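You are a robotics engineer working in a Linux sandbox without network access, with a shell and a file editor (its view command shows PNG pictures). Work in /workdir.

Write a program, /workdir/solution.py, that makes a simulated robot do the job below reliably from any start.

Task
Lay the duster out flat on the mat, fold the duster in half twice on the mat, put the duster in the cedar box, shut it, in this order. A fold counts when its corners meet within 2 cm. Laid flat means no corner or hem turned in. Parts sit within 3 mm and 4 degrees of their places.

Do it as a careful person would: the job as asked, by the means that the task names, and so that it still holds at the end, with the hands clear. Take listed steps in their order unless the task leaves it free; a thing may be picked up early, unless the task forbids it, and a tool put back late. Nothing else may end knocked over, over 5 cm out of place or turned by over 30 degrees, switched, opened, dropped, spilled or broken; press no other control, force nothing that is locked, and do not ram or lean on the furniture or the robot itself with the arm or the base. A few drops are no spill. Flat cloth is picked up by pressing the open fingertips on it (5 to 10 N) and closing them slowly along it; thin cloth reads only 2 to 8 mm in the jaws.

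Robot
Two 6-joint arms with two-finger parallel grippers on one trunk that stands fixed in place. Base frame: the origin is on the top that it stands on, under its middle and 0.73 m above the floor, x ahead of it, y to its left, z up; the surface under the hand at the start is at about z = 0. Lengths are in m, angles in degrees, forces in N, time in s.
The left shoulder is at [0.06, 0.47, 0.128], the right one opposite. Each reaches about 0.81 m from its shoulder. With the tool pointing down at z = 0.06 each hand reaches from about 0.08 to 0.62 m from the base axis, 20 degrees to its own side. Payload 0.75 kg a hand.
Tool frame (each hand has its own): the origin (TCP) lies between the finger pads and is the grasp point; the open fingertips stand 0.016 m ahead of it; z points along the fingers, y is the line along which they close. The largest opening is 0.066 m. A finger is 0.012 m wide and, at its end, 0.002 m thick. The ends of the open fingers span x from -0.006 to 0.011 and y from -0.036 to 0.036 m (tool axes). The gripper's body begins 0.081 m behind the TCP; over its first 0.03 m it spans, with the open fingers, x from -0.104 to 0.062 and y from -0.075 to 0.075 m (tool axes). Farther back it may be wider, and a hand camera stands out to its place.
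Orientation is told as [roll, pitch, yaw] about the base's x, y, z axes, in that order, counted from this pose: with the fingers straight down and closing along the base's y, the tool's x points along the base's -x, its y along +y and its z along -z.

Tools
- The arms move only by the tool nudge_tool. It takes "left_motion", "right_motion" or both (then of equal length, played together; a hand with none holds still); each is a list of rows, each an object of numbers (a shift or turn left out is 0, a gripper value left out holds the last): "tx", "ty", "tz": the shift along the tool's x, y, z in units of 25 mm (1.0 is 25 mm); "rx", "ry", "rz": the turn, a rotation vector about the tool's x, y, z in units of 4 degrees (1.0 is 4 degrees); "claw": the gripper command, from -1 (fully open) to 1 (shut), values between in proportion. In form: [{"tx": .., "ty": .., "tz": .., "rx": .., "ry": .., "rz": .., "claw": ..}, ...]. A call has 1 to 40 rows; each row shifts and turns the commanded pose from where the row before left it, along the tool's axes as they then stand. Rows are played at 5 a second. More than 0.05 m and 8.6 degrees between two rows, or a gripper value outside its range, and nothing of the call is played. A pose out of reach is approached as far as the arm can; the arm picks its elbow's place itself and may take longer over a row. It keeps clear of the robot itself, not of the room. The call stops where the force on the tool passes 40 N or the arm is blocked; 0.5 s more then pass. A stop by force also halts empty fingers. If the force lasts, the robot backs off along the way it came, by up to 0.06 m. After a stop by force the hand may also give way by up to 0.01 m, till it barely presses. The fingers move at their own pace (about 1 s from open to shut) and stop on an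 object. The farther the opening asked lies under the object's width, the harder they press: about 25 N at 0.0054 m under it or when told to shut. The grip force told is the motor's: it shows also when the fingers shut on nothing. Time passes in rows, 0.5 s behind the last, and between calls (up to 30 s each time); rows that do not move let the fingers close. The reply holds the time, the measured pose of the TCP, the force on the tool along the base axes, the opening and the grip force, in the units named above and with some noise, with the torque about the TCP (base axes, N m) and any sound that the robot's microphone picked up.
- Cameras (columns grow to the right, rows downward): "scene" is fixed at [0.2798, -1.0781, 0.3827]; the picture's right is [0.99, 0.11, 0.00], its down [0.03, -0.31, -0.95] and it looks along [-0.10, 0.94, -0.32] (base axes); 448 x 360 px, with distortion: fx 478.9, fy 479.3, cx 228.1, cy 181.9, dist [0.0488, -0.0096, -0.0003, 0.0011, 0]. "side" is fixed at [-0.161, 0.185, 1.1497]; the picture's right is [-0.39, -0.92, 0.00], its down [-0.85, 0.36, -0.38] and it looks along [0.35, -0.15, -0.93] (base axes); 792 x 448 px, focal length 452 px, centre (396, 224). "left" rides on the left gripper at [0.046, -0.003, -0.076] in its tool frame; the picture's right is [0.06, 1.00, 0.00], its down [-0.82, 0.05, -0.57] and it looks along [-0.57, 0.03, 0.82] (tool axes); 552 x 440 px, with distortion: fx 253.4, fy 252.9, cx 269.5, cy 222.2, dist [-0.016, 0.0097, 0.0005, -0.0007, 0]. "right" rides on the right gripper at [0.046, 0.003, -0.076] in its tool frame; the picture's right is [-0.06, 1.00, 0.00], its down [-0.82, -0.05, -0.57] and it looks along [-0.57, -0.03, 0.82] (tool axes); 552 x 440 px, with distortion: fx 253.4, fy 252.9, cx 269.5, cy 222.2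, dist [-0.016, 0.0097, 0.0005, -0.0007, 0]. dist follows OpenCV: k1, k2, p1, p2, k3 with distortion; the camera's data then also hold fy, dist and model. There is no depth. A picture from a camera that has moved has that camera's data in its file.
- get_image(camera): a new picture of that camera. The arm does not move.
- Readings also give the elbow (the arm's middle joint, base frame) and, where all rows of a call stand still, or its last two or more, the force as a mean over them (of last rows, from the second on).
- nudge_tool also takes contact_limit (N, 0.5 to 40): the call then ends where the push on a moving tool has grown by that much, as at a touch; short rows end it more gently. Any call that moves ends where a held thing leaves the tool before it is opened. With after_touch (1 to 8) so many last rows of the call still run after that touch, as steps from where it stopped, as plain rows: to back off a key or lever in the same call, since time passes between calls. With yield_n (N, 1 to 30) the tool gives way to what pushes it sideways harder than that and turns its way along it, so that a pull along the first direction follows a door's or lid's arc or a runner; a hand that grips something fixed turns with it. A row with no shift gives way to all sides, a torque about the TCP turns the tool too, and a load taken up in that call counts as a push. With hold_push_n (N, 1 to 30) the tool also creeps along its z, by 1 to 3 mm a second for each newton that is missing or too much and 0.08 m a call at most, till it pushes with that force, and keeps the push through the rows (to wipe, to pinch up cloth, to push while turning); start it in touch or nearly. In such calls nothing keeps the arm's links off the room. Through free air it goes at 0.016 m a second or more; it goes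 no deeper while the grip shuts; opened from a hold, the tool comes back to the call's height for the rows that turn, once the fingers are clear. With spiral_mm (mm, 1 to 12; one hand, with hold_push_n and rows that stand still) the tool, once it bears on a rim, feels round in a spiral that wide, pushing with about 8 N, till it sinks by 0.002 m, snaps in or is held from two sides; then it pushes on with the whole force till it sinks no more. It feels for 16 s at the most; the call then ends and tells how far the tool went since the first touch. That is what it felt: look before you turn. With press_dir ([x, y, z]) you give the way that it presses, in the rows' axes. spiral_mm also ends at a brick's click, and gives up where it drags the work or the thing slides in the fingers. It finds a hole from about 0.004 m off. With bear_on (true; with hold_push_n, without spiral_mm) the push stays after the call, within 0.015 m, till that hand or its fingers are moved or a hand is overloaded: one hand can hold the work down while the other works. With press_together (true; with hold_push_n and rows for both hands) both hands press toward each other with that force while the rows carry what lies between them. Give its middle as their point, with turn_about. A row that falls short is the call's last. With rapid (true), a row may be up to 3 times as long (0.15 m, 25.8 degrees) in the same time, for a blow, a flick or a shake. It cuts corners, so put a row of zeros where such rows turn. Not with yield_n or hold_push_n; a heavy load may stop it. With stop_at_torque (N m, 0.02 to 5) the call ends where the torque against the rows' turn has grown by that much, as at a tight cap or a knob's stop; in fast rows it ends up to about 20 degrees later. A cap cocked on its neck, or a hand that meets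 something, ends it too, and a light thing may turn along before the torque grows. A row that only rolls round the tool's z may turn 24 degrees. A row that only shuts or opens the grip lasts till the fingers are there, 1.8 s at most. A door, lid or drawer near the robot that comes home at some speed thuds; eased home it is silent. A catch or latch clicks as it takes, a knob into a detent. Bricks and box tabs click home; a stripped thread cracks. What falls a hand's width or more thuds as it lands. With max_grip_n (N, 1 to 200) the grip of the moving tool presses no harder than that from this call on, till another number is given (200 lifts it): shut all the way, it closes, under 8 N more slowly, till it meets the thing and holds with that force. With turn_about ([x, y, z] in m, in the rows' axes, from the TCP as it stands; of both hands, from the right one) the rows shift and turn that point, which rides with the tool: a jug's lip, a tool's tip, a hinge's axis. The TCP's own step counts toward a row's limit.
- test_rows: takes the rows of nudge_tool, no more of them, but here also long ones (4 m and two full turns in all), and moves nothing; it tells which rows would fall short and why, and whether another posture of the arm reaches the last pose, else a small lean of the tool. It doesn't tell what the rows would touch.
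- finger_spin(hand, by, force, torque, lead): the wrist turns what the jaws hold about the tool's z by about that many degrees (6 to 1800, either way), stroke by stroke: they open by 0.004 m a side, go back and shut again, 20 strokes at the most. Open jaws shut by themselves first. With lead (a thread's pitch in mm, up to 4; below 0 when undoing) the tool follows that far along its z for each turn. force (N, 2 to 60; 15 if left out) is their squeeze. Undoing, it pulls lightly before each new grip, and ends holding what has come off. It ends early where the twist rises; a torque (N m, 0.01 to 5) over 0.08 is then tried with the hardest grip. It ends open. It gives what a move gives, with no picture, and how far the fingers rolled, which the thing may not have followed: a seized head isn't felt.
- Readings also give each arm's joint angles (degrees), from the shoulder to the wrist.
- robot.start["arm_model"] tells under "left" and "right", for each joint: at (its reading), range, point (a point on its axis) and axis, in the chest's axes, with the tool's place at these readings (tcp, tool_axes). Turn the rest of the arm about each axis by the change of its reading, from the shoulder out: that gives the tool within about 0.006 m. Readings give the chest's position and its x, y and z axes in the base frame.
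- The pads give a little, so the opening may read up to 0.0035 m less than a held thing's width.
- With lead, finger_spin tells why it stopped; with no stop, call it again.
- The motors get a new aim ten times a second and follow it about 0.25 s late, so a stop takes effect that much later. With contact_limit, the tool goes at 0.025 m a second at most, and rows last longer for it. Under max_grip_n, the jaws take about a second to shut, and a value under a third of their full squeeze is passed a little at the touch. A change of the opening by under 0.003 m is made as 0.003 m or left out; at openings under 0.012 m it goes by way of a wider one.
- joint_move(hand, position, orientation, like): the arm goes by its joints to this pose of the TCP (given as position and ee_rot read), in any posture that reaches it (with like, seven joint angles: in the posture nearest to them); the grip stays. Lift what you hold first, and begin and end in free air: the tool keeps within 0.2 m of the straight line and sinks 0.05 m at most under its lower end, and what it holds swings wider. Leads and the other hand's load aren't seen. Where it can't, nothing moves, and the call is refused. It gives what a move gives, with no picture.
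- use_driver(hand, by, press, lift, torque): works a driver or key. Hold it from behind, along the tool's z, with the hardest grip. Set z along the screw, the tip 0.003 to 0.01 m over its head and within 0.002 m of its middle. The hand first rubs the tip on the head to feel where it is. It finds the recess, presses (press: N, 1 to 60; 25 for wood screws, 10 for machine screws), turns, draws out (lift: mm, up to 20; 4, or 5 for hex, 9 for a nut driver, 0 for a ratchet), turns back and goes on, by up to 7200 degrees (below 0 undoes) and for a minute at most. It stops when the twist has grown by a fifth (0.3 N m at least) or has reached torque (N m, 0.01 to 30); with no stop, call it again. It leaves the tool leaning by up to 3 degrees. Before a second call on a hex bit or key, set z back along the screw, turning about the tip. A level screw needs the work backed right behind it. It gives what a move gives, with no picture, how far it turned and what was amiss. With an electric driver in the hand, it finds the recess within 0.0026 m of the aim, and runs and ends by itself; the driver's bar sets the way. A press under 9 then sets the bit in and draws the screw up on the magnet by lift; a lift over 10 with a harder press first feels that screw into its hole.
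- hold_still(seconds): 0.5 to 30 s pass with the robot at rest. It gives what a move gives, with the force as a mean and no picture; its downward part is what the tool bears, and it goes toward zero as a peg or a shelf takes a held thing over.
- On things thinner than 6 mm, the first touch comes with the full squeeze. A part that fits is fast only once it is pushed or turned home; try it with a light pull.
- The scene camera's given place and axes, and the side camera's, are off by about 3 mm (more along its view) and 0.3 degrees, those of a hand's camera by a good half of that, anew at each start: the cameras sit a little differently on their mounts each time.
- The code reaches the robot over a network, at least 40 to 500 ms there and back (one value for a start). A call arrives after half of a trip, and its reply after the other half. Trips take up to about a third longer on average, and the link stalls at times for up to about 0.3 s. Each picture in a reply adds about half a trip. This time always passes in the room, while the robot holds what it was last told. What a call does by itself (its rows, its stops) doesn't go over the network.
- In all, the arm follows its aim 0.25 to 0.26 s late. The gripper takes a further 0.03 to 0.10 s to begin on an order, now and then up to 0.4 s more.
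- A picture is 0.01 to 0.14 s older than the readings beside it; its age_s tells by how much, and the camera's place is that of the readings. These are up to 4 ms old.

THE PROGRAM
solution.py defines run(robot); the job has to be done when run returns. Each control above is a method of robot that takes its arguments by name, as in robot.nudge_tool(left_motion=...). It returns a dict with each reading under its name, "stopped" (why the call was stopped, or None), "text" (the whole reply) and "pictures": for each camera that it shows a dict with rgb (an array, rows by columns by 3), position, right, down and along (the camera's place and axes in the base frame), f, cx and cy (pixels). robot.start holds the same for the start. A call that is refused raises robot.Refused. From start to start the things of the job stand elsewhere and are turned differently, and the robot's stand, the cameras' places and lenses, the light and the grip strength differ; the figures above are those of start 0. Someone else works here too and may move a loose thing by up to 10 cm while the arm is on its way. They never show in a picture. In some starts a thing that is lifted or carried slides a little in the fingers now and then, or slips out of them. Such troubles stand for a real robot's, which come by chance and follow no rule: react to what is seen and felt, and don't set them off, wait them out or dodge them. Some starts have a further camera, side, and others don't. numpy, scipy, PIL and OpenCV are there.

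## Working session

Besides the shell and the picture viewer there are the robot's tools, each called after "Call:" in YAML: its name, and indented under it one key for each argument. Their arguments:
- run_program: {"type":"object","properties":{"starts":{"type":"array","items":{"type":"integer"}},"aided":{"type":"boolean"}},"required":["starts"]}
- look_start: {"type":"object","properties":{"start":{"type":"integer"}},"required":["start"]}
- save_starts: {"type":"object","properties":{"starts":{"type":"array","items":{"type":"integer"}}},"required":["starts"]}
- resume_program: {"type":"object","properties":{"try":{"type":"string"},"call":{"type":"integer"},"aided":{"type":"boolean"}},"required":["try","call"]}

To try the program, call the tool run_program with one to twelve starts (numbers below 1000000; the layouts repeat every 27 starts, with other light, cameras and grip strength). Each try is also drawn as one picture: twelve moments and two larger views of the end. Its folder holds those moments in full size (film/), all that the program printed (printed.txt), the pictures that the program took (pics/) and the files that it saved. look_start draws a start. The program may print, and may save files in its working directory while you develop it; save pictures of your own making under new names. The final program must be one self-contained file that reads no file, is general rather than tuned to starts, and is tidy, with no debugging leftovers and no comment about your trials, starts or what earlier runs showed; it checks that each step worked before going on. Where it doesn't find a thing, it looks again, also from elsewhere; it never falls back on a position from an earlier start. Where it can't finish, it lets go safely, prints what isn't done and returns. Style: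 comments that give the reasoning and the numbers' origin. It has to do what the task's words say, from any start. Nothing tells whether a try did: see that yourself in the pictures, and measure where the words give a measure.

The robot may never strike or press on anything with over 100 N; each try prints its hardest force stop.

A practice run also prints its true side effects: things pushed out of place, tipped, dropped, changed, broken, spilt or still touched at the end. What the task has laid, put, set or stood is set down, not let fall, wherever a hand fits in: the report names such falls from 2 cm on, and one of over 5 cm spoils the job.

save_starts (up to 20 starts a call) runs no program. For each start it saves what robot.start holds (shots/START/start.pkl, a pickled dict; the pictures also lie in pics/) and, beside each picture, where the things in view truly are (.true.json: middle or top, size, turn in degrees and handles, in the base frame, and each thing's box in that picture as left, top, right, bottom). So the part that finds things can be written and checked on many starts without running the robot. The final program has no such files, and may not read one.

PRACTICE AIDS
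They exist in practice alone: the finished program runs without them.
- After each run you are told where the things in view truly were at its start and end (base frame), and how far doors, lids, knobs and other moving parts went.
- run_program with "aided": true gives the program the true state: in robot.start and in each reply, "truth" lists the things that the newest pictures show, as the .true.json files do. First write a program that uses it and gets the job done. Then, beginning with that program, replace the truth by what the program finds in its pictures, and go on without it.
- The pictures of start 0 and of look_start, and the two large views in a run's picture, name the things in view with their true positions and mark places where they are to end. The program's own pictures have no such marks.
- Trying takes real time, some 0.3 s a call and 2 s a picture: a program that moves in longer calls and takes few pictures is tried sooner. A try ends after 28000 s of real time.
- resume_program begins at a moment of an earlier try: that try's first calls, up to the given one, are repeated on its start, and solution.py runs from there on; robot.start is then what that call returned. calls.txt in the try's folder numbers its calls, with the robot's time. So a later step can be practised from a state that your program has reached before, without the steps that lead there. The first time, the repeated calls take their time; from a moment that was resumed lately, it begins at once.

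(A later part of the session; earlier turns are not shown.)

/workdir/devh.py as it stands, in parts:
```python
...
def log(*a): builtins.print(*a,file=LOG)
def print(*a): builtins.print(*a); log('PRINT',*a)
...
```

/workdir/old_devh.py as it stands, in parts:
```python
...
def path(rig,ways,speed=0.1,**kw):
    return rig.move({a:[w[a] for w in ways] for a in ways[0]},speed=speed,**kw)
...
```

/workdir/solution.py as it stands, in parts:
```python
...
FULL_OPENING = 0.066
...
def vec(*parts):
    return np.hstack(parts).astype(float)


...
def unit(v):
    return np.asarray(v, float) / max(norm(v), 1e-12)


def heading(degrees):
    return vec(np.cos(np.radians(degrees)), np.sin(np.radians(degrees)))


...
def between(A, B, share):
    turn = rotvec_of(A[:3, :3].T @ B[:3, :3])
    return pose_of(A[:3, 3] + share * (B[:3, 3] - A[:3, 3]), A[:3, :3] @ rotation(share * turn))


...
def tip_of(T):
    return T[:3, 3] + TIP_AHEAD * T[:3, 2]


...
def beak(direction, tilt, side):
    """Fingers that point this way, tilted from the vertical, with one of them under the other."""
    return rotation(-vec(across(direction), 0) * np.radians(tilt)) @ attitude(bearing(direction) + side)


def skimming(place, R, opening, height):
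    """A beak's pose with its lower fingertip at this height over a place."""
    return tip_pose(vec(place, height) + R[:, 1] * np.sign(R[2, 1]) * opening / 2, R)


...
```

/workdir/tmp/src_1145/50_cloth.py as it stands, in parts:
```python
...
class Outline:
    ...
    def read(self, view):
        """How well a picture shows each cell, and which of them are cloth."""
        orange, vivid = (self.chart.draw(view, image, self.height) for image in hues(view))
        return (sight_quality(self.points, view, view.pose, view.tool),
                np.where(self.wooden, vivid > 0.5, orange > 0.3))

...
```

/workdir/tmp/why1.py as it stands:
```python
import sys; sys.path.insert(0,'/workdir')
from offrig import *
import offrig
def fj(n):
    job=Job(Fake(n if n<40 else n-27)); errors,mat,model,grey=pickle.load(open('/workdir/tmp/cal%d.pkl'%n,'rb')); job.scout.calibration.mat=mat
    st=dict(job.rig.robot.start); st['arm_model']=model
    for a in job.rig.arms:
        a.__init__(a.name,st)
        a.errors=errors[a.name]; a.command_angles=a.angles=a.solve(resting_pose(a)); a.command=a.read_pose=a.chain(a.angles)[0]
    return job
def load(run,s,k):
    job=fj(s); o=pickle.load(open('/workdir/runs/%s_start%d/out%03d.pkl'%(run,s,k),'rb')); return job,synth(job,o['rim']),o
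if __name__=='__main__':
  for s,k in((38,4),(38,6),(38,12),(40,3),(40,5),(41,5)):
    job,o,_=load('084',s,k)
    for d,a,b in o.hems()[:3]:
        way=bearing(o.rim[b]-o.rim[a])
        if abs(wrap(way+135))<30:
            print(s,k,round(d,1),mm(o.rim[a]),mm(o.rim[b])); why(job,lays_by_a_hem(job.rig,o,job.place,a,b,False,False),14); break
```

View /workdir/tmp/a.png

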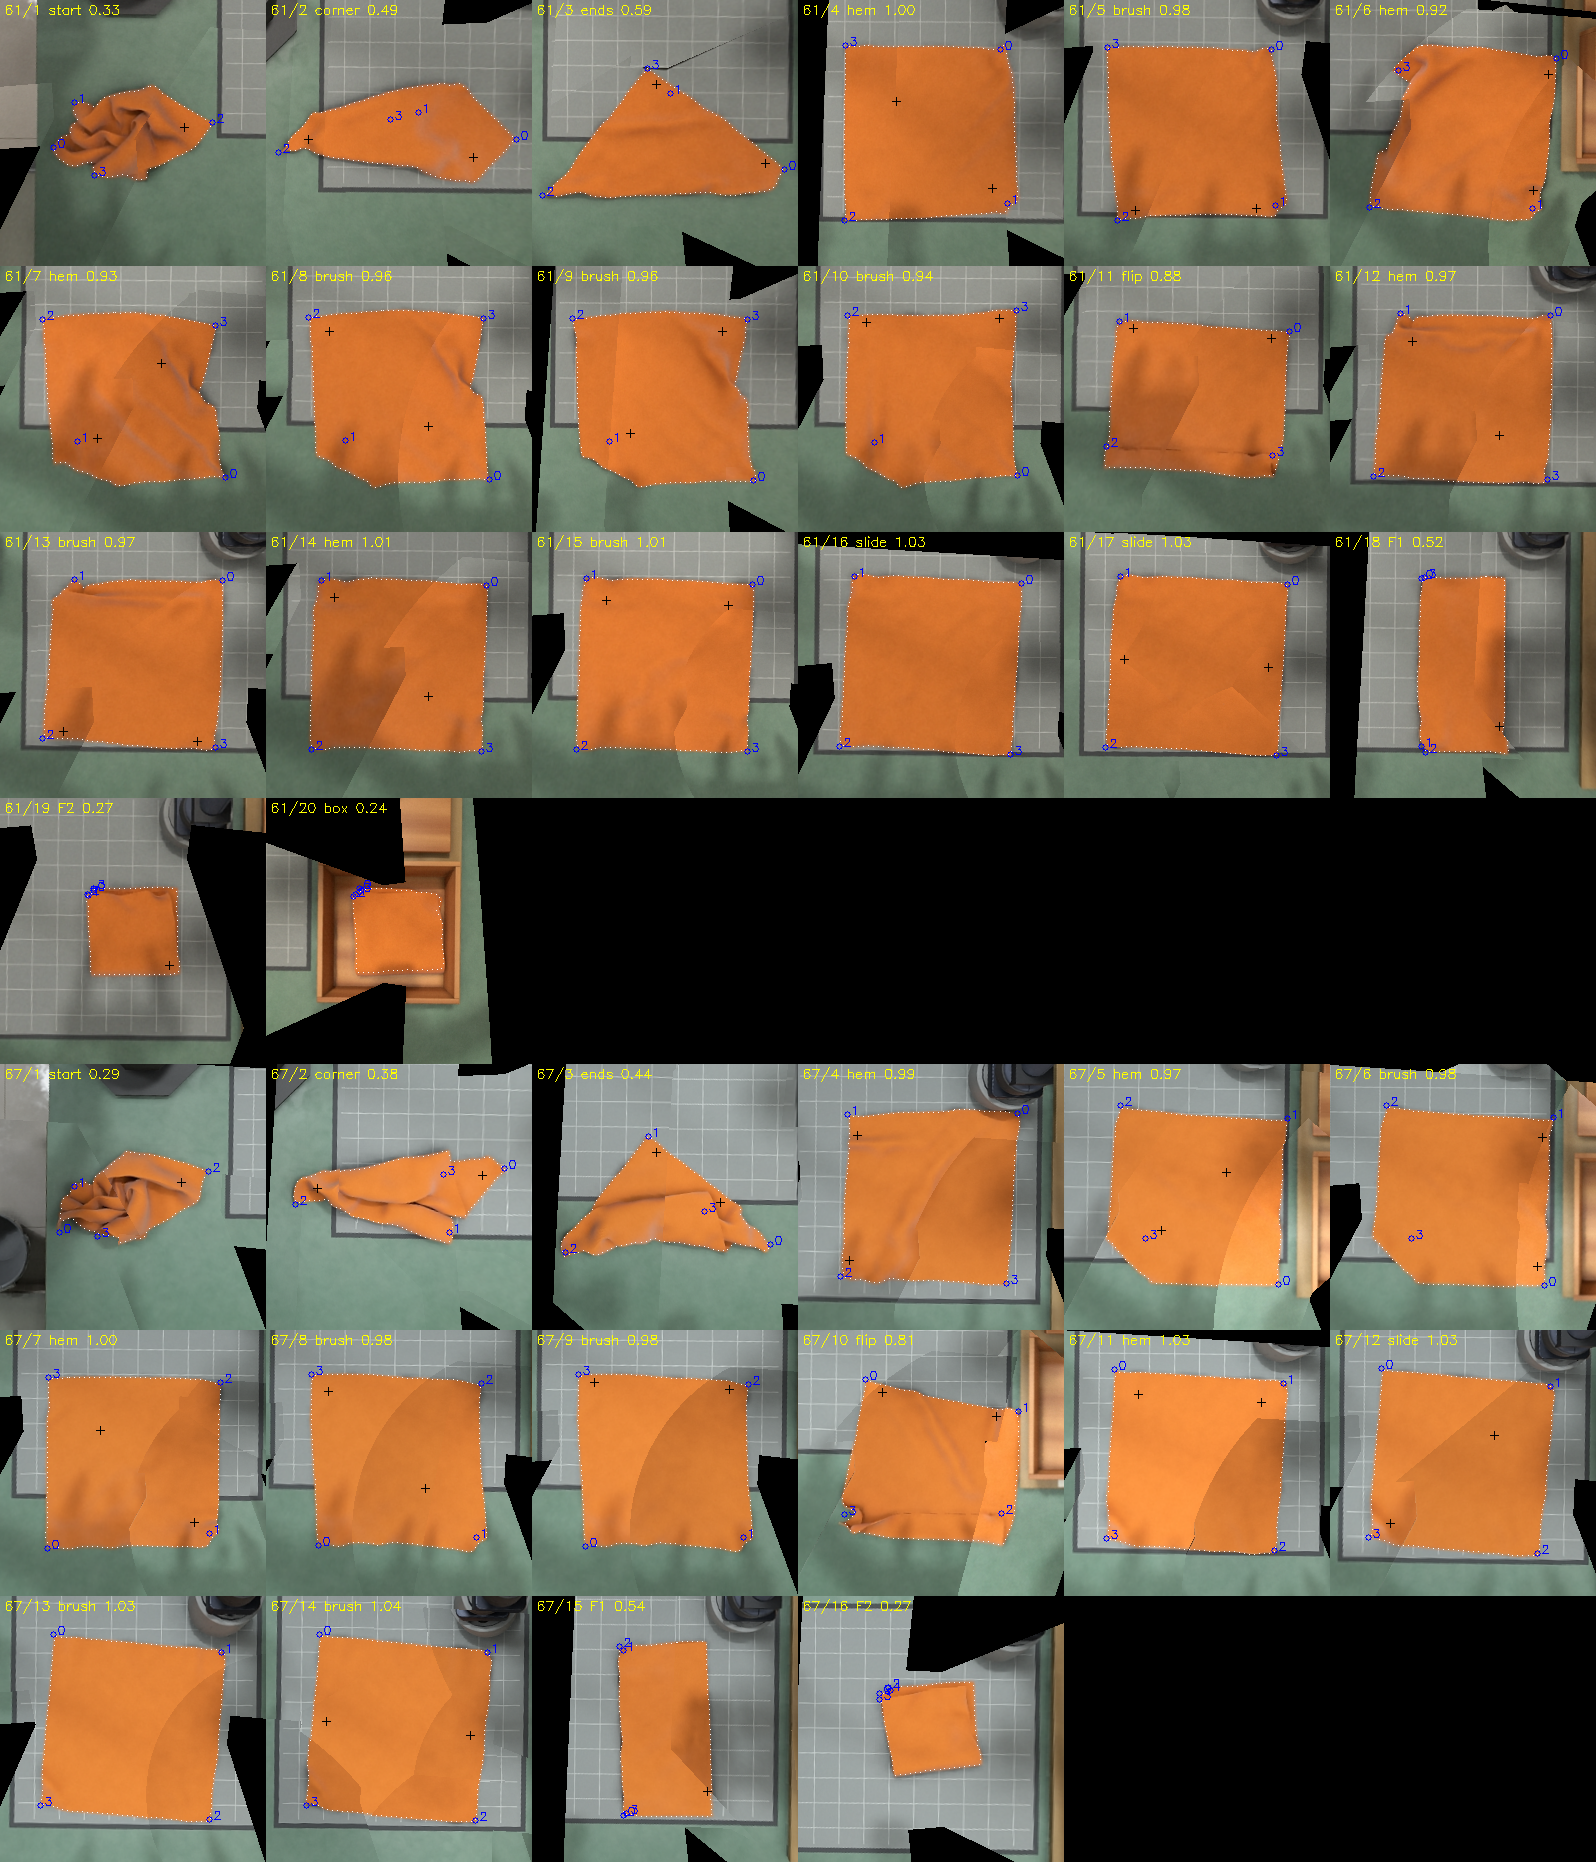

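```bash
cd /workdir && grep -h "^QUAD .* flip " runs/09[15]_start*/log.txt | sed -e 's/.*open \(0...\) mid/\1/' -e 's/tip.*true//' | cut -c1-200; python3 - <<'EOF'
import re,glob
for d in sorted(glob.glob('/workdir/runs/095_start*')):
    L=open(d+'/log.txt').read().split('\n')
    for i,l in enumerate(L):
        if l.startswith('ACT hem True') or l.startswith('ACT flip True'):
            rows=[x for x in L[i-14:i] if x.startswith(' #') and (' l ' in x or ' r ' in x)]
            top=[x for x in rows if re.search(r' [lr] 3 ',x)][-2:]
            P=[eval(re.search(r'(\[.*?\])',x).group(1)) for x in top]
            q=next(x for x in L[i:] if x.startswith('QUAD'))
            print(d[-2:],l[4:9],[[round(v*1000) for v in p] for p in P],re.search(r'open (\S+)',q).group(1),re.search(r'blunt (\[.*?\])',q).group(1),re.search(r'z(\[.*?\])',q).group(1))
EOF
sed -n 150,286p src/20_arm.py
```

```text
0.83 [334, -105] sides [240, 281, 197, 274] diag [331, 373] blunt [11, 8, 9, 3]  sides [267, 196, 268, 150] diag [356, 274] open 0.8 top 0.022 z[13, 7, 4, 1]
0.86 [382, -83] sides [216, 272, 237, 275] diag [357, 353] blunt [16, 6, 3, 11]  sides [264, 204, 260, 157] diag [318, 317] open 0.82 top 0.018 z[18, 3, 5, 1]
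0.88 [332, -133] sides [231, 275, 233, 273] diag [361, 357] blunt [8, 2, 12, 1]  sides [270, 199, 264, 198] diag [343, 322] open 0.85 top 0.018 z[9, 5, 3, 1]
0.84 [318, -152] sides [205, 277, 241, 269] diag [364, 340] blunt [3, 4, 5, 18]  sides [167, 262, 182, 250] diag [332, 286] open 0.82 top 0.017 z[1, 3, 5, 17]
0.81 [331, -105] sides [225, 266, 208, 273] diag [341, 350] blunt [6, 1, 20, 3]  sides [166, 254, 180, 274] diag [332, 298] open 0.78 top 0.021 z[1, 4, 19, 5]
0.82 [333, -129] sides [216, 273, 216, 271] diag [354, 340] blunt [4, 9, 7, 1]  sides [248, 182, 275, 170] diag [314, 316] open 0.79 top 0.02 z[7, 3, 3, 4]
0.83 [375, -74] sides [224, 273, 218, 268] diag [350, 349] blunt [2, 1, 15, 3]  sides [253, 191, 266, 184] diag [327, 314] open 0.82 top 0.018 z[1, 2, 18, 1]
0.81 [382, -60] sides [243, 280, 205, 249] diag [344, 347] blunt [1, 19, 12, 5]  sides [247, 164, 249, 216] diag [303, 320] open 0.78 top 0.037 z[1, 24, 2, 10]
0.81 [211, -66] sides [222, 272, 203, 276] diag [349, 344] blunt [2, 3, 4, 7]  sides [154, 270, 175, 274] diag [323, 312] open 0.79 top 0.018 z[2, 1, 3, 5]
60 hem T [[458, -64, 286], [459, -220, 276]] 0.47 [12, 46, 7, 36] [3, 1, 1, 2]
60 hem T [[454, -54, 289], [457, -229, 280]] 1.01 [6, 7, 4, 0] [13, 8, 6, 4]
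61 hem T [[449, -54, 282], [460, -237, 286]] 1.00 [4, 4, 15, 8] [4, 4, 1, 1]
61 hem T [[187, -6, 272], [186, -169, 278]] 0.92 [18, 7, 13, 6] [27, 1, 1, 1]
61 hem T [[146, -60, 284], [136, -226, 283]] 0.93 [11, 38, 1, 12] [1, 4, 10, 5]
61 flip  [[143, -53, 283], [140, -235, 278]] 0.88 [8, 2, 12, 1] [9, 5, 3, 1]
61 hem T [[465, -36, 264], [464, -248, 277]] 0.97 [16, 4, 7, 5] [2, 1, 11, 10]
61 hem T [[136, -53, 278], [135, -233, 282]] 1.01 [10, 3, 3, 4] [13, 1, 4, 7]
62 hem T [[456, -63, 283], [458, -233, 279]] 0.73 [5, 3, 12, 3] [1, 6, 1, 8]
62 hem T [[454, -72, 266], [459, -213, 266]] 0.80 [4, 12, 1, 12] [1, 6, 3, 19]
62 hem T [[449, -44, 280], [456, -232, 283]] 1.00 [4, 2, 4, 2] [1, 3, 1, 1]
62 hem T [[143, -50, 284], [143, -236, 279]] 1.01 [5, 2, 6, 3] [1, 4, 1, 1]
63 hem T [[446, -50, 278], [457, -232, 284]] 1.00 [1, 5, 2, 1] [1, 9, 1, 1]
64 hem T [[498, -6, 286], [500, -161, 284]] 1.02 [25, 3, 3, 2] [1, 5, 1, 1]
64 hem T [[448, -59, 255], [454, -240, 279]] 1.02 [7, 21, 3, 1] [1, 1, 4, 1]
64 flip  [[131, -58, 268], [136, -234, 282]] 0.84 [3, 4, 5, 18] [1, 3, 5, 17]
64 hem T [[145, -59, 268], [144, -236, 282]] 0.84 [4, 1, 3, 21] [4, 30, 1, 13]
64 hem T [[456, -57, 266], [455, -227, 282]] 1.01 [3, 8, 1, 21] [1, 6, 10, 11]
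64 hem T [[186, 0, 268], [186, -171, 278]] 1.01 [3, 2, 2, 18] [1, 6, 6, 13]
64 hem T [[454, -41, 280], [457, -236, 284]] 1.02 [2, 1, 11, 3] [4, 7, 20, 5]
64 flip  [[132, -55, 265], [139, -237, 280]] 0.81 [6, 1, 20, 3] [1, 4, 19, 5]
65 hem T [[453, -77, 273], [453, -218, 286]] 0.62 [2, 17, 34, 1] [4, 1, 1, 16]
65 hem T [[447, -62, 259], [451, -231, 277]] 1.01 [6, 4, 2, 0] [1, 12, 2, 3]
66 hem T [[453, -62, 276], [457, -220, 295]] 0.98 [4, 8, 6, 2] [3, 1, 1, 1]
66 hem T [[500, 9, 267], [497, -163, 285]] 1.03 [1, 5, 12, 2] [1, 3, 1, 1]
66 flip  [[142, -54, 262], [122, -231, 285]] 0.82 [4, 9, 7, 1] [7, 3, 3, 4]
66 hem T [[460, -34, 261], [453, -228, 288]] 0.99 [5, 8, 4, 2] [5, 27, 1, 2]
66 hem T [[195, -1, 268], [174, -160, 286]] 0.88 [3, 7, 6, 1] [1, 19, 10, 3]
66 hem T [[461, -45, 267], [457, -227, 291]] 1.00 [3, 13, 3, 3] [7, 17, 2, 8]
66 hem T [[449, -48, 270], [452, -220, 284]] 1.03 [1, 1, 10, 2] [7, 7, 21, 1]
66 flip  [[192, 7, 268], [173, -160, 281]] 0.83 [2, 1, 15, 3] [1, 2, 18, 1]
66 hem T [[455, -51, 265], [455, -234, 288]] 1.02 [3, 4, 11, 2] [1, 1, 1, 1]
67 hem T [[458, -85, 276], [457, -206, 294]] 0.99 [2, 6, 2, 9] [1, 1, 4, 1]
67 hem T [[505, 12, 278], [503, -166, 271]] 0.97 [7, 48, 2, 2] [1, 1, 1, 1]
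67 hem T [[143, -49, 273], [130, -232, 281]] 1.00 [7, 3, 13, 7] [3, 1, 1, 1]
67 flip  [[198, 18, 274], [182, -175, 283]] 0.81 [1, 19, 12, 5] [1, 24, 2, 10]
67 hem T [[463, -50, 268], [457, -225, 289]] 1.03 [3, 9, 6, 7] [1, 1, 8, 12]
68 hem T [[454, -50, 284], [460, -227, 283]] 0.82 [7, 21, 3, 20] [1, 23, 2, 16]
68 hem T [[452, -56, 267], [458, -234, 275]] 0.97 [16, 7, 12, 14] [4, 1, 1, 1]
68 hem T [[140, -45, 276], [142, -244, 280]] 1.02 [16, 5, 2, 7] [22, 1, 1, 1]
68 hem T [[503, 17, 274], [503, -177, 278]] 1.03 [4, 5, 3, 3] [9, 1, 1, 2]
69 hem T [[448, -80, 287], [458, -219, 288]] 0.55 [19, 28, 33, 7] [1, 6, 3, 4]
69 hem T [[453, -74, 276], [456, -213, 288]] 0.64 [34, 7, 1, 12] [4, 6, 6, 16]
69 hem T [[446, -51, 277], [456, -229, 276]] 0.98 [7, 4, 2, 29] [1, 1, 1, 1]
69 hem T [[127, -64, 283], [133, -234, 284]] 0.89 [15, 8, 6, 12] [1, 1, 1, 13]
69 hem T [[138, -64, 282], [135, -229, 283]] 0.92 [17, 3, 6, 12] [1, 1, 1, 13]
69 hem T [[500, 7, 282], [504, -173, 284]] 1.02 [8, 5, 1, 2] [10, 1, 2, 1]
70 hem T [[455, -58, 266], [457, -220, 288]] 0.58 [3, 0, 16, 36] [12, 5, 5, 6]
70 hem T [[500, 19, 275], [500, -177, 273]] 0.83 [10, 5, 34, 2] [1, 8, 9, 7]
70 hem T [[451, -43, 270], [458, -231, 286]] 0.98 [7, 19, 2, 3] [4, 1, 1, 1]
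70 hem T [[450, -46, 270], [456, -232, 282]] 1.00 [12, 3, 17, 4] [1, 6, 1, 1]
71 hem T [[448, -59, 280], [459, -244, 283]] 0.96 [1, 1, 21, 9] [5, 9, 3, 1]
71 hem T [[185, -5, 270], [197, -182, 278]] 0.96 [25, 9, 5, 4] [1, 1, 3, 1]
71 flip  [[504, 17, 279], [506, -185, 279]] 0.81 [2, 3, 4, 7] [2, 1, 3, 5]
71 hem T [[133, -56, 265], [150, -239, 280]] 1.02 [5, 1, 6, 4] [1, 2, 4, 1]


class Rig:
    """Both arms and the cameras."""

    ROWS_PER_SECOND = 5
    MOST_ROWS = 40

    def __init__(self, robot):
        self.robot = robot
        self.left, self.right = Arm("left", robot.start), Arm("right", robot.start)
        self.arms = (self.left, self.right)
        for arm in self.arms:
            self.look(arm)

    def other(self, arm):
        return self.left if arm is self.right else self.right

    def play(self, tracks, **options):
        """Plays {arm: [(pose or None, opening or None), ...]}; tells why it stopped, or None."""
        count = max(len(track) for track in tracks.values())
        tracks = {arm: track + [(None, None)] * (count - len(track)) for arm, track in tracks.items()}
        for first in range(0, count, self.MOST_ROWS):
            plans = {arm: arm.rows(track[first:first + self.MOST_ROWS]) for arm, track in tracks.items()}
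            motions = {arm.name + "_motion": plan[0] for arm, plan in plans.items()}
            try:
                reply = self.robot.nudge_tool(**motions, **options)
            except self.robot.Refused as refusal:
                raise Trouble(f"a move was refused: {refusal}")
            for arm in self.arms:
                arm.update(reply)
            # Near the mast the robot may hold a hand back by a few millimetres, which cloth forgives.
            short = [float(way) + 0.001 * float(turn)
                     for way, turn in re.findall(r"short by ([\d.]+) m and ([\d.]+) degrees", reply["text"])]
            stopped = reply["stopped"] or ("out of reach" if max(short, default=0) > 0.011 else None)
            for arm, (_, command, angles) in plans.items():
                arm.command, arm.command_angles = command, angles
                if stopped or short or "hold_push_n" in options:
                    arm.forget_command()
            if stopped:
                return stopped
        return None

    def move(self, ways, speed=0.18, opening=None, **options):
        """Moves {arm: pose or list of poses} in step along straight lines, easing in and out."""
        ways = {arm: [arm.aim] + (way if isinstance(way, list) else [way]) for arm, way in ways.items()}
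        # 38 degrees a second stays under the 8.6 degrees that a plain row may turn.
        times, turn_rate = [0.0], np.radians(76 if options.get("rapid") else 38)
        for leg in range(len(next(iter(ways.values()))) - 1):
            steps = [inverse(way[leg]) @ way[leg + 1] for way in ways.values()]
            needs = [max(norm(step[:3, 3]) / speed, norm(rotvec_of(step[:3, :3])) / turn_rate) for step in steps]
            times.append(times[-1] + max(1e-4, *needs))
        count = int(np.ceil(times[-1] * self.ROWS_PER_SECOND + 1.5))
        pace = np.minimum(1, np.minimum(np.arange(count) + 1, count - np.arange(count)) / 2)
        moments = np.cumsum(pace) / pace.sum() * times[-1]
        places = np.interp(moments, times, np.arange(len(times)))
        legs = np.minimum(places.astype(int), len(times) - 2)
        tracks = {arm: [(between(way[leg], way[leg + 1], place - leg), opening)
                        for leg, place in zip(legs, places)] for arm, way in ways.items()}
        return self.play(tracks, **options)

    @staticmethod
    def ways(stages):
        """Each arm's poses in a list of {arm: pose}; an arm that a stage leaves out waits."""
        ways = {arm: [arm.aim] for stage in stages for arm in stage}
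        for stage in stages:
            for arm, way in ways.items():
                way.append(stage.get(arm, way[-1]))
        return {arm: way[1:] for arm, way in ways.items()}

    def follow(self, stages, **options):
        return self.move(self.ways(stages), **options)

    def route(self, goals):
        """Stages to {arm: pose} along straight lines in the joints, which never wind a wrist up."""
        ends = {arm: arm.solve(pose) for arm, pose in goals.items()}
        if any(end is None for end in ends.values()):
            raise Trouble("a pose is out of reach")
        return [{arm: arm.pose_at(arm.command_angles + (end - arm.command_angles) * share)
                 for arm, end in ends.items()} for share in (0.25, 0.5, 0.75)] + [goals]

    def travel(self, goals, opening=FULL_OPENING):
        """Takes empty hands through free air."""
        stopped = self.follow(self.route(goals), speed=0.24, opening=opening)
        if stopped:
            raise Trouble(f"a hand was stopped on its way: {stopped}")

    def allows(self, stages):
        """Whether the arms get through a list of {arm: pose} without meeting the robot itself."""
        if not all(arm.reaches(pose, margin=1.0) for stage in stages for arm, pose in stage.items()):
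            return False
        pair = {arm: arm.aim for arm in self.arms}
        for stage in stages:
            before, pair = pair, {**pair, **stage}
            for share in (0.5, 1.0):
                if hands_gap(*(between(before[arm], pair[arm], share) for arm in self.arms)) < HANDS_APART:
                    return False
        motions = {arm.name + "_motion": arm.rows([(pose, None) for pose in way])[0]
                   for arm, way in self.ways(stages).items()}
        try:
            return "short" not in self.robot.test_rows(**motions)["text"]
        except self.robot.Refused:
            return False

    def settle(self, goals, within=0.0015, tries=3):
        """Friction leaves the soft joints short of their aim: aims past it by what is missing."""
        for _ in range(tries):
            misses = {arm: (goal[:3, 3] - arm.pose[:3, 3], goal[:3, :3] @ arm.pose[:3, :3].T)
                      for arm, goal in goals.items()}
            if max(norm(shift) for shift, _ in misses.values()) > 0.025:
                raise Trouble("a hand is held back from its place")
            tracks = {arm: [(pose_of(arm.aim[:3, 3] + shift, turn @ arm.aim[:3, :3]), None), (None, None)]
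                      for arm, (shift, turn) in misses.items()
                      if max(norm(shift), 0.2 * norm(rotvec_of(turn))) > within}
            if not tracks:
                return
            self.play(tracks)

    def sink_toward(self, arm, goal, heights):
        """Comes down over a pose in steps, and puts right on each what the last one missed.

        A joint that turns back loses some millimetres to friction, so the hand never stops sinking.
        """
        for height in heights:
            miss = goal[:3, 3] + UP * height - arm.pose[:3, 3]
            turn = goal[:3, :3] @ arm.pose[:3, :3].T
            aim = pose_of(arm.aim[:3, 3] + vec(miss[:2], min(miss[2], -0.001)), turn @ arm.aim[:3, :3])
            if self.play({arm: [(between(arm.aim, aim, 0.6), None), (aim, None)] + [(None, None)] * 3}):
                return

    def jaws(self, arms, opening, rows=2, **options):
        return self.play({arm: [(None, opening)] * rows for arm in arms}, **options)

    def look(self, arm):
        picture = self.robot.get_image(camera=arm.name)["pictures"][arm.name]
        arm.view = View(picture, arm)
        return arm.view
```

```bash
cd /workdir && for s in 60 61 62 63 65 67 68 69 71; do echo == $s; awk '/^STEP F1/{f=1} /^STEP F2/{f=0} f' runs/095_start$s/log.txt | grep -E "^HELD|^PLAN|^STEP" | cut -c1-220; done; awk '/^STEP F1/{f=1} /^STEP F2/{f=0} f' runs/095_start65/log.txt | cut -c1-200 | tail -32; grep -n "" runs/095_start65/calls.txt | sed -n 168,176p | cut -c1-150
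```

```text
== 60
STEP F1 t740 #404
PLAN Lay tried 1 tests 1 cpu 0.4 [217, -46]
HELD [[105, -220, 142], [326, -231, 146]] [0.0025, 0.0025] [[349, -216, 28], [347, -249, 26], [77, -234, 27], [87, -219, 18]]
HELD [[106, -43, 5], [327, -57, 3]] [0.0025, 0.0022] [[349, -168, 4], [343, -177, 16], [71, -160, 7], [75, -160, 1]]
== 61
STEP F1 t815 #438
PLAN Lay tried 1 tests 1 cpu 0.4 [213, -53]
HELD [[99, -233, 158], [325, -235, 154]] [0.0025, 0.0024] [[73, -255, 46], [342, -247, 36], [349, -230, 32], [75, -229, 40]]
HELD [[99, -53, 5], [325, -56, 12]] [0.0025, 0.0025] [[78, -171, 10], [344, -170, 18], [354, -165, 4], [77, -166, 1]]
== 62
STEP F1 t606 #344
PLAN Lay tried 1 tests 1 cpu 0.5 [216, -51]
HELD [[92, -228, 147], [323, -234, 148]] [0.0026, 0.0029] [[73, -240, 27], [70, -240, 34], [344, -231, 33], [344, -227, 30]]
HELD [[93, -47, 3], [324, -60, 5]] [0.0026, 0.0029] [[65, -163, 1], [65, -166, 5], [341, -179, 1], [338, -181, 1]]
== 63
STEP F1 t214 #119
PLAN Lay tried 1 tests 1 cpu 0.5 [213, -53]
HELD [[103, -229, 145], [323, -239, 148]] [0.0023, 0.0023] [[72, -263, 33], [81, -226, 23], [351, -221, 34], [345, -249, 28]]
HELD [[102, -50, 5], [322, -63, 4]] [0.0023, 0.0025] [[71, -169, 2], [77, -168, 1], [351, -174, 1], [343, -185, 2]]
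== 65
STEP F1 t279 #165
PLAN Lay tried 1 tests 1 cpu 0.6 [207, -52]
HELD [[97, -227, 143], [318, -236, 148]] [0.0027, 0.003] [[69, -230, 21], [74, -237, 30], [342, -238, 26], [337, -217, 31]]
HELD [[97, -48, 4], [317, -61, 4]] [0.003, 0.003] [[58, -162, 3], [65, -163, 6], [337, -182, 1], [320, -163, 1]]
== 67
STEP F1 t620 #403
PLAN Lay tried 1 tests 1 cpu 0.5 [217, -55]
HELD [[92, -232, 145], [325, -236, 148]] [0.0029, 0.0029] [[346, -231, 25], [82, -263, 35], [79, -227, 22], [344, -229, 33]]
HELD [[91, -53, 5], [323, -60, 4]] [0.0029, 0.0029] [[344, -182, 2], [75, -165, 18], [70, -171, 1], [342, -177, 1]]
== 68
STEP F1 t577 #326
PLAN Lay tried 1 tests 1 cpu 0.5 [219, -52]
HELD [[99, -231, 143], [328, -235, 147]] [0.0023, 0.0023] [[355, -230, 24], [80, -227, 19], [76, -244, 28], [347, -241, 24]]
HELD [[97, -54, 4], [328, -59, 4]] [0.0023, 0.0023] [[351, -174, 1], [74, -172, 1], [73, -175, 3], [344, -179, 13]]
== 69
STEP F1 t690 #372
PLAN Lay tried 1 tests 1 cpu 0.4 [205, -54]
HELD [[81, -229, 142], [312, -234, 149]] [0.0023, 0.0026] [[59, -241, 27], [329, -241, 29], [333, -228, 31], [63, -234, 17]]
HELD [[80, -51, 5], [311, -59, 4]] [0.0023, 0.003] [[52, -163, 1], [319, -180, 13], [321, -173, 3], [52, -141, 1]]
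== 71
STEP F1 t501 #259
PLAN Lay tried 1 tests 1 cpu 0.6 [215, -49]
HELD [[88, -227, 149], [320, -232, 148]] [0.0023, 0.0023] [[71, -229, 27], [65, -252, 39], [339, -248, 25], [340, -217, 26]]
HELD [[89, -47, 4], [318, -55, 5]] [0.0023, 0.0023] [[68, -164, 1], [65, -166, 2], [339, -178, 1], [341, -171, 1]]
 #170 t289.0 r 6 [0.1909, -0.2595, 0.0344] [0.3, -11.8, 84.4] F [1.02, 0.33, 4.86] w 0.044 0.0   
 #171 t290.7 l 5 [0.2024, -0.0374, 0.0201] [1.4, -11.0, -94.5] F [0.47, -2.28, 6.0] w 0.0437 0.0   
 #171 t290.7 r 5 [0.1935, -0.2588, 0.0205] [0.3, -12.0, 84.6] F [-1.27, -0.78, 11.21] w 0.044 0.1   
 #172 t292.2 l 4 [0.2025, -0.0379, 0.0201] [1.4, -11.2, -94.5] F [-0.72, 0.84, 8.27] w 0.0437 0.2   
 #173 t293.6 l 4 [0.2027, -0.0383, 0.02] [1.5, -11.3, -94.5] F [0.05, -1.6, 10.02] w 0.0437 0.1   
 #174 t302.6 l 11 [0.2032, -0.0395, 0.0202] [1.5, -11.9, -94.4] F [1.7, -6.17, 9.29] w 0.0032 7.2   
 #174 t302.6 r 11 [0.1952, -0.2581, 0.0204] [0.0, -12.2, 84.1] F [-0.9, -0.93, 8.57] w 0.003 3.8   
 #175 look 27 right pinched
PINCHED [([21, -29, 34], 0.0), ([12, 17, 25], -0.3)] [(0.0032, 7.2), (0.003, 3.8)] spots [[198, -37], [189, -264]] corners [[51, -276], [68, -9], [321, -288], [334, -16]] moved [[21, -5], [18, 1], [-1
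 #176 t308.0 l 22 [0.0957, -0.22, 0.1585] [-38.3, -11.5, 5.3] F [0.0, 22.0, -4.8] w 0.0027 5.7   
 #176 t308.0 r 22 [0.3255, -0.2289, 0.1651] [-0.8, -10.6, 177.6] F [-7.5, -6.3, -4.1] w 0.003 4.0   
 #177 look 28 scene held
HELD [[97, -227, 143], [318, -236, 148]] [0.0027, 0.003] [[69, -230, 21], [74, -237, 30], [342, -238, 26], [337, -217, 31]]
 #178 t309.6 l 3 [0.0959, -0.2209, 0.1588] [-38.6, -11.6, 5.5] F [0.24, 0.17, 2.21] w 0.0027 5.5   
 #178 t309.6 r 3 [0.3258, -0.229, 0.1652] [-0.8, -10.5, 177.7] F [-5.9, -5.25, -1.96] w 0.003 4.2   
 #179 t312.7 l 12 [0.0957, -0.0526, 0.021] [0.6, -11.1, -2.4] F [-0.5, -15.1, 4.0] w 0.003 5.5   
 #179 t312.7 r 12 [0.323, -0.053, 0.02] [-0.4, -10.9, 177.9] F [-7.9, -10.6, 3.2] w 0.003 4.0   
 #180 look 29 scene held
HELD [[97, -48, 4], [317, -61, 4]] [0.003, 0.003] [[58, -162, 3], [65, -163, 6], [337, -182, 1], [320, -163, 1]]
ACT F1 True [30, 30] t313 #180
 #181 t314.1 l 2 [0.0958, -0.0515, 0.0212] [0.8, -11.1, -2.4] F [-0.4, -6.9, 1.1] w 0.003 6.2   
 #181 t314.1 r 2 [0.3231, -0.0526, 0.0201] [-0.4, -10.9, 177.7] F [-4.7, -7.3, 1.6] w 0.003 4.2   
 #182 t315.9 l 4 [0.0957, -0.05, 0.0217] [0.9, -11.1, -2.4] F [-0.28, -13.13, 2.6] w 0.0398 0.1   
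 #182 t315.9 r 4 [0.3215, -0.0514, 0.0201] [-0.4, -10.8, 177.9] F [-4.64, -6.81, 0.89] w 0.04 0.0   
 #183 t317.6 l 5 [0.0957, -0.0505, 0.1046] [2.5, -11.0, -2.5] F [-0.2, -3.1, -6.4] w 0.04 0.0   
 #183 t317.6 r 5 [0.322, -0.0502, 0.1015] [0.8, -11.6, 178.0] F [1.0, 1.5, -7.0] w 0.04 0.1   
 #184 t320.6 l 10 [0.2765, 0.2713, 0.2162] [1.4, 0.1, -51.8] F [7.1, -7.0, 1.4] w 0.066 0.1   
 #186 t324.3 r 14 [0.2125, -0.2205, 0.3123] [1.4, -11.0, 89.0] F [4.8, 6.3, 5.1] w 0.066 0.0   
 #187 look 30 right 
 #189 t327.1 r 7 [0.0518, -0.0476, 0.3085] [1.9, -10.2, 88.8] F [0.2, -11.4, -7.8] w 0.066 0.1   
 #190 look 31 right 
QUAD 7 F1 t327 #190 open 0.52 mid [205, -119] sides [273, 136, 274, 136] diag [307, 304] blunt [6, 6, 5, 3] tip [110, 106, 106, 117] stray 5 true sides [7, 267, 26, 258] diag [274, 251] open 0.5 top 0
168:168 286.0 s nudge_tool
169:169 287.1 s nudge_tool
170:170 289.0 s nudge_tool
171:171 290.7 s nudge_tool
172:172 292.2 s nudge_tool
173:173 293.6 s nudge_tool
174:174 302.6 s nudge_tool
175:175 302.7 s get_image
176:176 308.0 s nudge_tool
```

```bash
cd /workdir && cat tmp/why4.py; cat > tmp/ramp.py <<'EOF'
import sys; sys.path.insert(0,'/workdir')
exec(open('/workdir/solution.py').read().split('import os, pickle')[0])
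def show(table):
    P=[]
    for (way,h),(d,i,z,turn,tilt,roll) in table:
        P.append((vec(0.113-way,h),skimming(vec(-d,i),beak(heading(turn),tilt,-roll),FULL_OPENING,z)))
    for (a,p),(b,q) in zip(P,P[1:]):
        for s in (0,0.33,0.67):
            L=a+(b-a)*s; T=between(p,q,s); n=unit(vec(-L[1],L[0]))   # upward normal in (Y,Z)
            out=[]
            for sg in (-1,1):
                tip=tip_of(T)+T[:3,1]*np.sign(T[2,1])*sg*0.033
                pts=tip-np.outer(np.linspace(0,0.09,46),T[:3,2]); pts=pts[pts[:,0]<0.001]
                dist=pts[:,1:]@n
                out.append((np.round(tip*1000).astype(int).tolist(), None if not len(pts) else round(1000*(dist.max() if sg<0 else dist.min()))))
            print(np.round(L*1000),'inner',out[0],'outer',out[1])
    print()
show([((0.047,0.1),(0.009, 0.056, 0.016, 170, 46, 10)),((0.03,0.078),(0.011, 0.043, 0.013, 164, 48, 35)),((0.015,0.055),(0.014, 0.032, 0.011, 157, 49, 62)),((0.005,0.03),(0.019, 0.026, 0.009, 150, 50, 90)),((0.005,0.03),(0.019, 0.026, 0.009, 150, 50, 90))])
show([((0.047,0.1),(0.009, 0.056, 0.016, 170, 46, 10)),((0.04,0.091),(0.013, 0.044, 0.012, 162, 48, 42)),((0.03,0.078),(0.018, 0.033, 0.009, 154, 50, 70)),((0.02,0.064),(0.019, 0.026, 0.009, 150, 50, 90)),((0.005,0.03),(0.019, 0.026, 0.009, 150, 50, 90))])
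EOF
python3 tmp/ramp.py
```

```text
import sys; sys.path.insert(0,'/workdir/tmp')
from why1 import *
for s,k in((49,7),(50,12),(51,6),(52,6),(53,11),(54,17),(56,13),(57,8),(58,7),(59,6)):
    job,o,_=load('091',s,k); print(s); why(job,second_folds(job.rig,Quad(o),job.place),1)
[ 66. 100.] inner ([-9, 56, 16], -31) outer ([-28, -7, 24], 19)
[72. 93.] inner ([-9, 52, 15], -25) outer ([-36, -6, 30], 23)
[77. 85.] inner ([-10, 48, 14], -18) outer ([-44, -4, 36], 27)
[83. 78.] inner ([-11, 43, 13], -10) outer ([-50, -2, 41], 31)
[88. 70.] inner ([-11, 40, 12], -5) outer ([-55, 4, 46], 33)
[93. 63.] inner ([-12, 36, 11], 2) outer ([-59, 11, 51], 36)
[98. 55.] inner ([-14, 32, 11], 8) outer ([-61, 18, 55], 39)
[101.  47.] inner ([-15, 30, 10], 12) outer ([-60, 28, 57], 40)
[105.  38.] inner ([-17, 28, 9], 16) outer ([-59, 38, 59], 42)
[108.  30.] inner ([-19, 26, 9], 23) outer ([-56, 47, 60], 45)
[108.  30.] inner ([-19, 26, 9], 23) outer ([-56, 47, 60], 45)
[108.  30.] inner ([-19, 26, 9], 23) outer ([-56, 47, 60], 45)

[ 66. 100.] inner ([-9, 56, 16], -31) outer ([-28, -7, 24], 19)
[68. 97.] inner ([-10, 53, 14], -28) outer ([-38, -4, 31], 21)
[71. 94.] inner ([-11, 49, 13], -23) outer ([-48, 1, 39], 22)
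[73. 91.] inner ([-13, 44, 12], -16) outer ([-56, 6, 45], 23)
[76. 87.] inner ([-14, 41, 10], -11) outer ([-60, 14, 49], 22)
[80. 82.] inner ([-15, 37, 9], -5) outer ([-62, 22, 53], 21)
[83. 78.] inner ([-18, 33, 9], 2) outer ([-64, 30, 57], 21)
[86. 73.] inner ([-18, 31, 9], 5) outer ([-62, 36, 58], 21)
[90. 69.] inner ([-18, 28, 9], 10) outer ([-59, 42, 59], 21)
[93. 64.] inner ([-19, 26, 9], 15) outer ([-56, 47, 60], 22)
[98. 53.] inner ([-19, 26, 9], 18) outer ([-56, 47, 60], 30)
[103.  41.] inner ([-19, 26, 9], 21) outer ([-56, 47, 60], 38)
```

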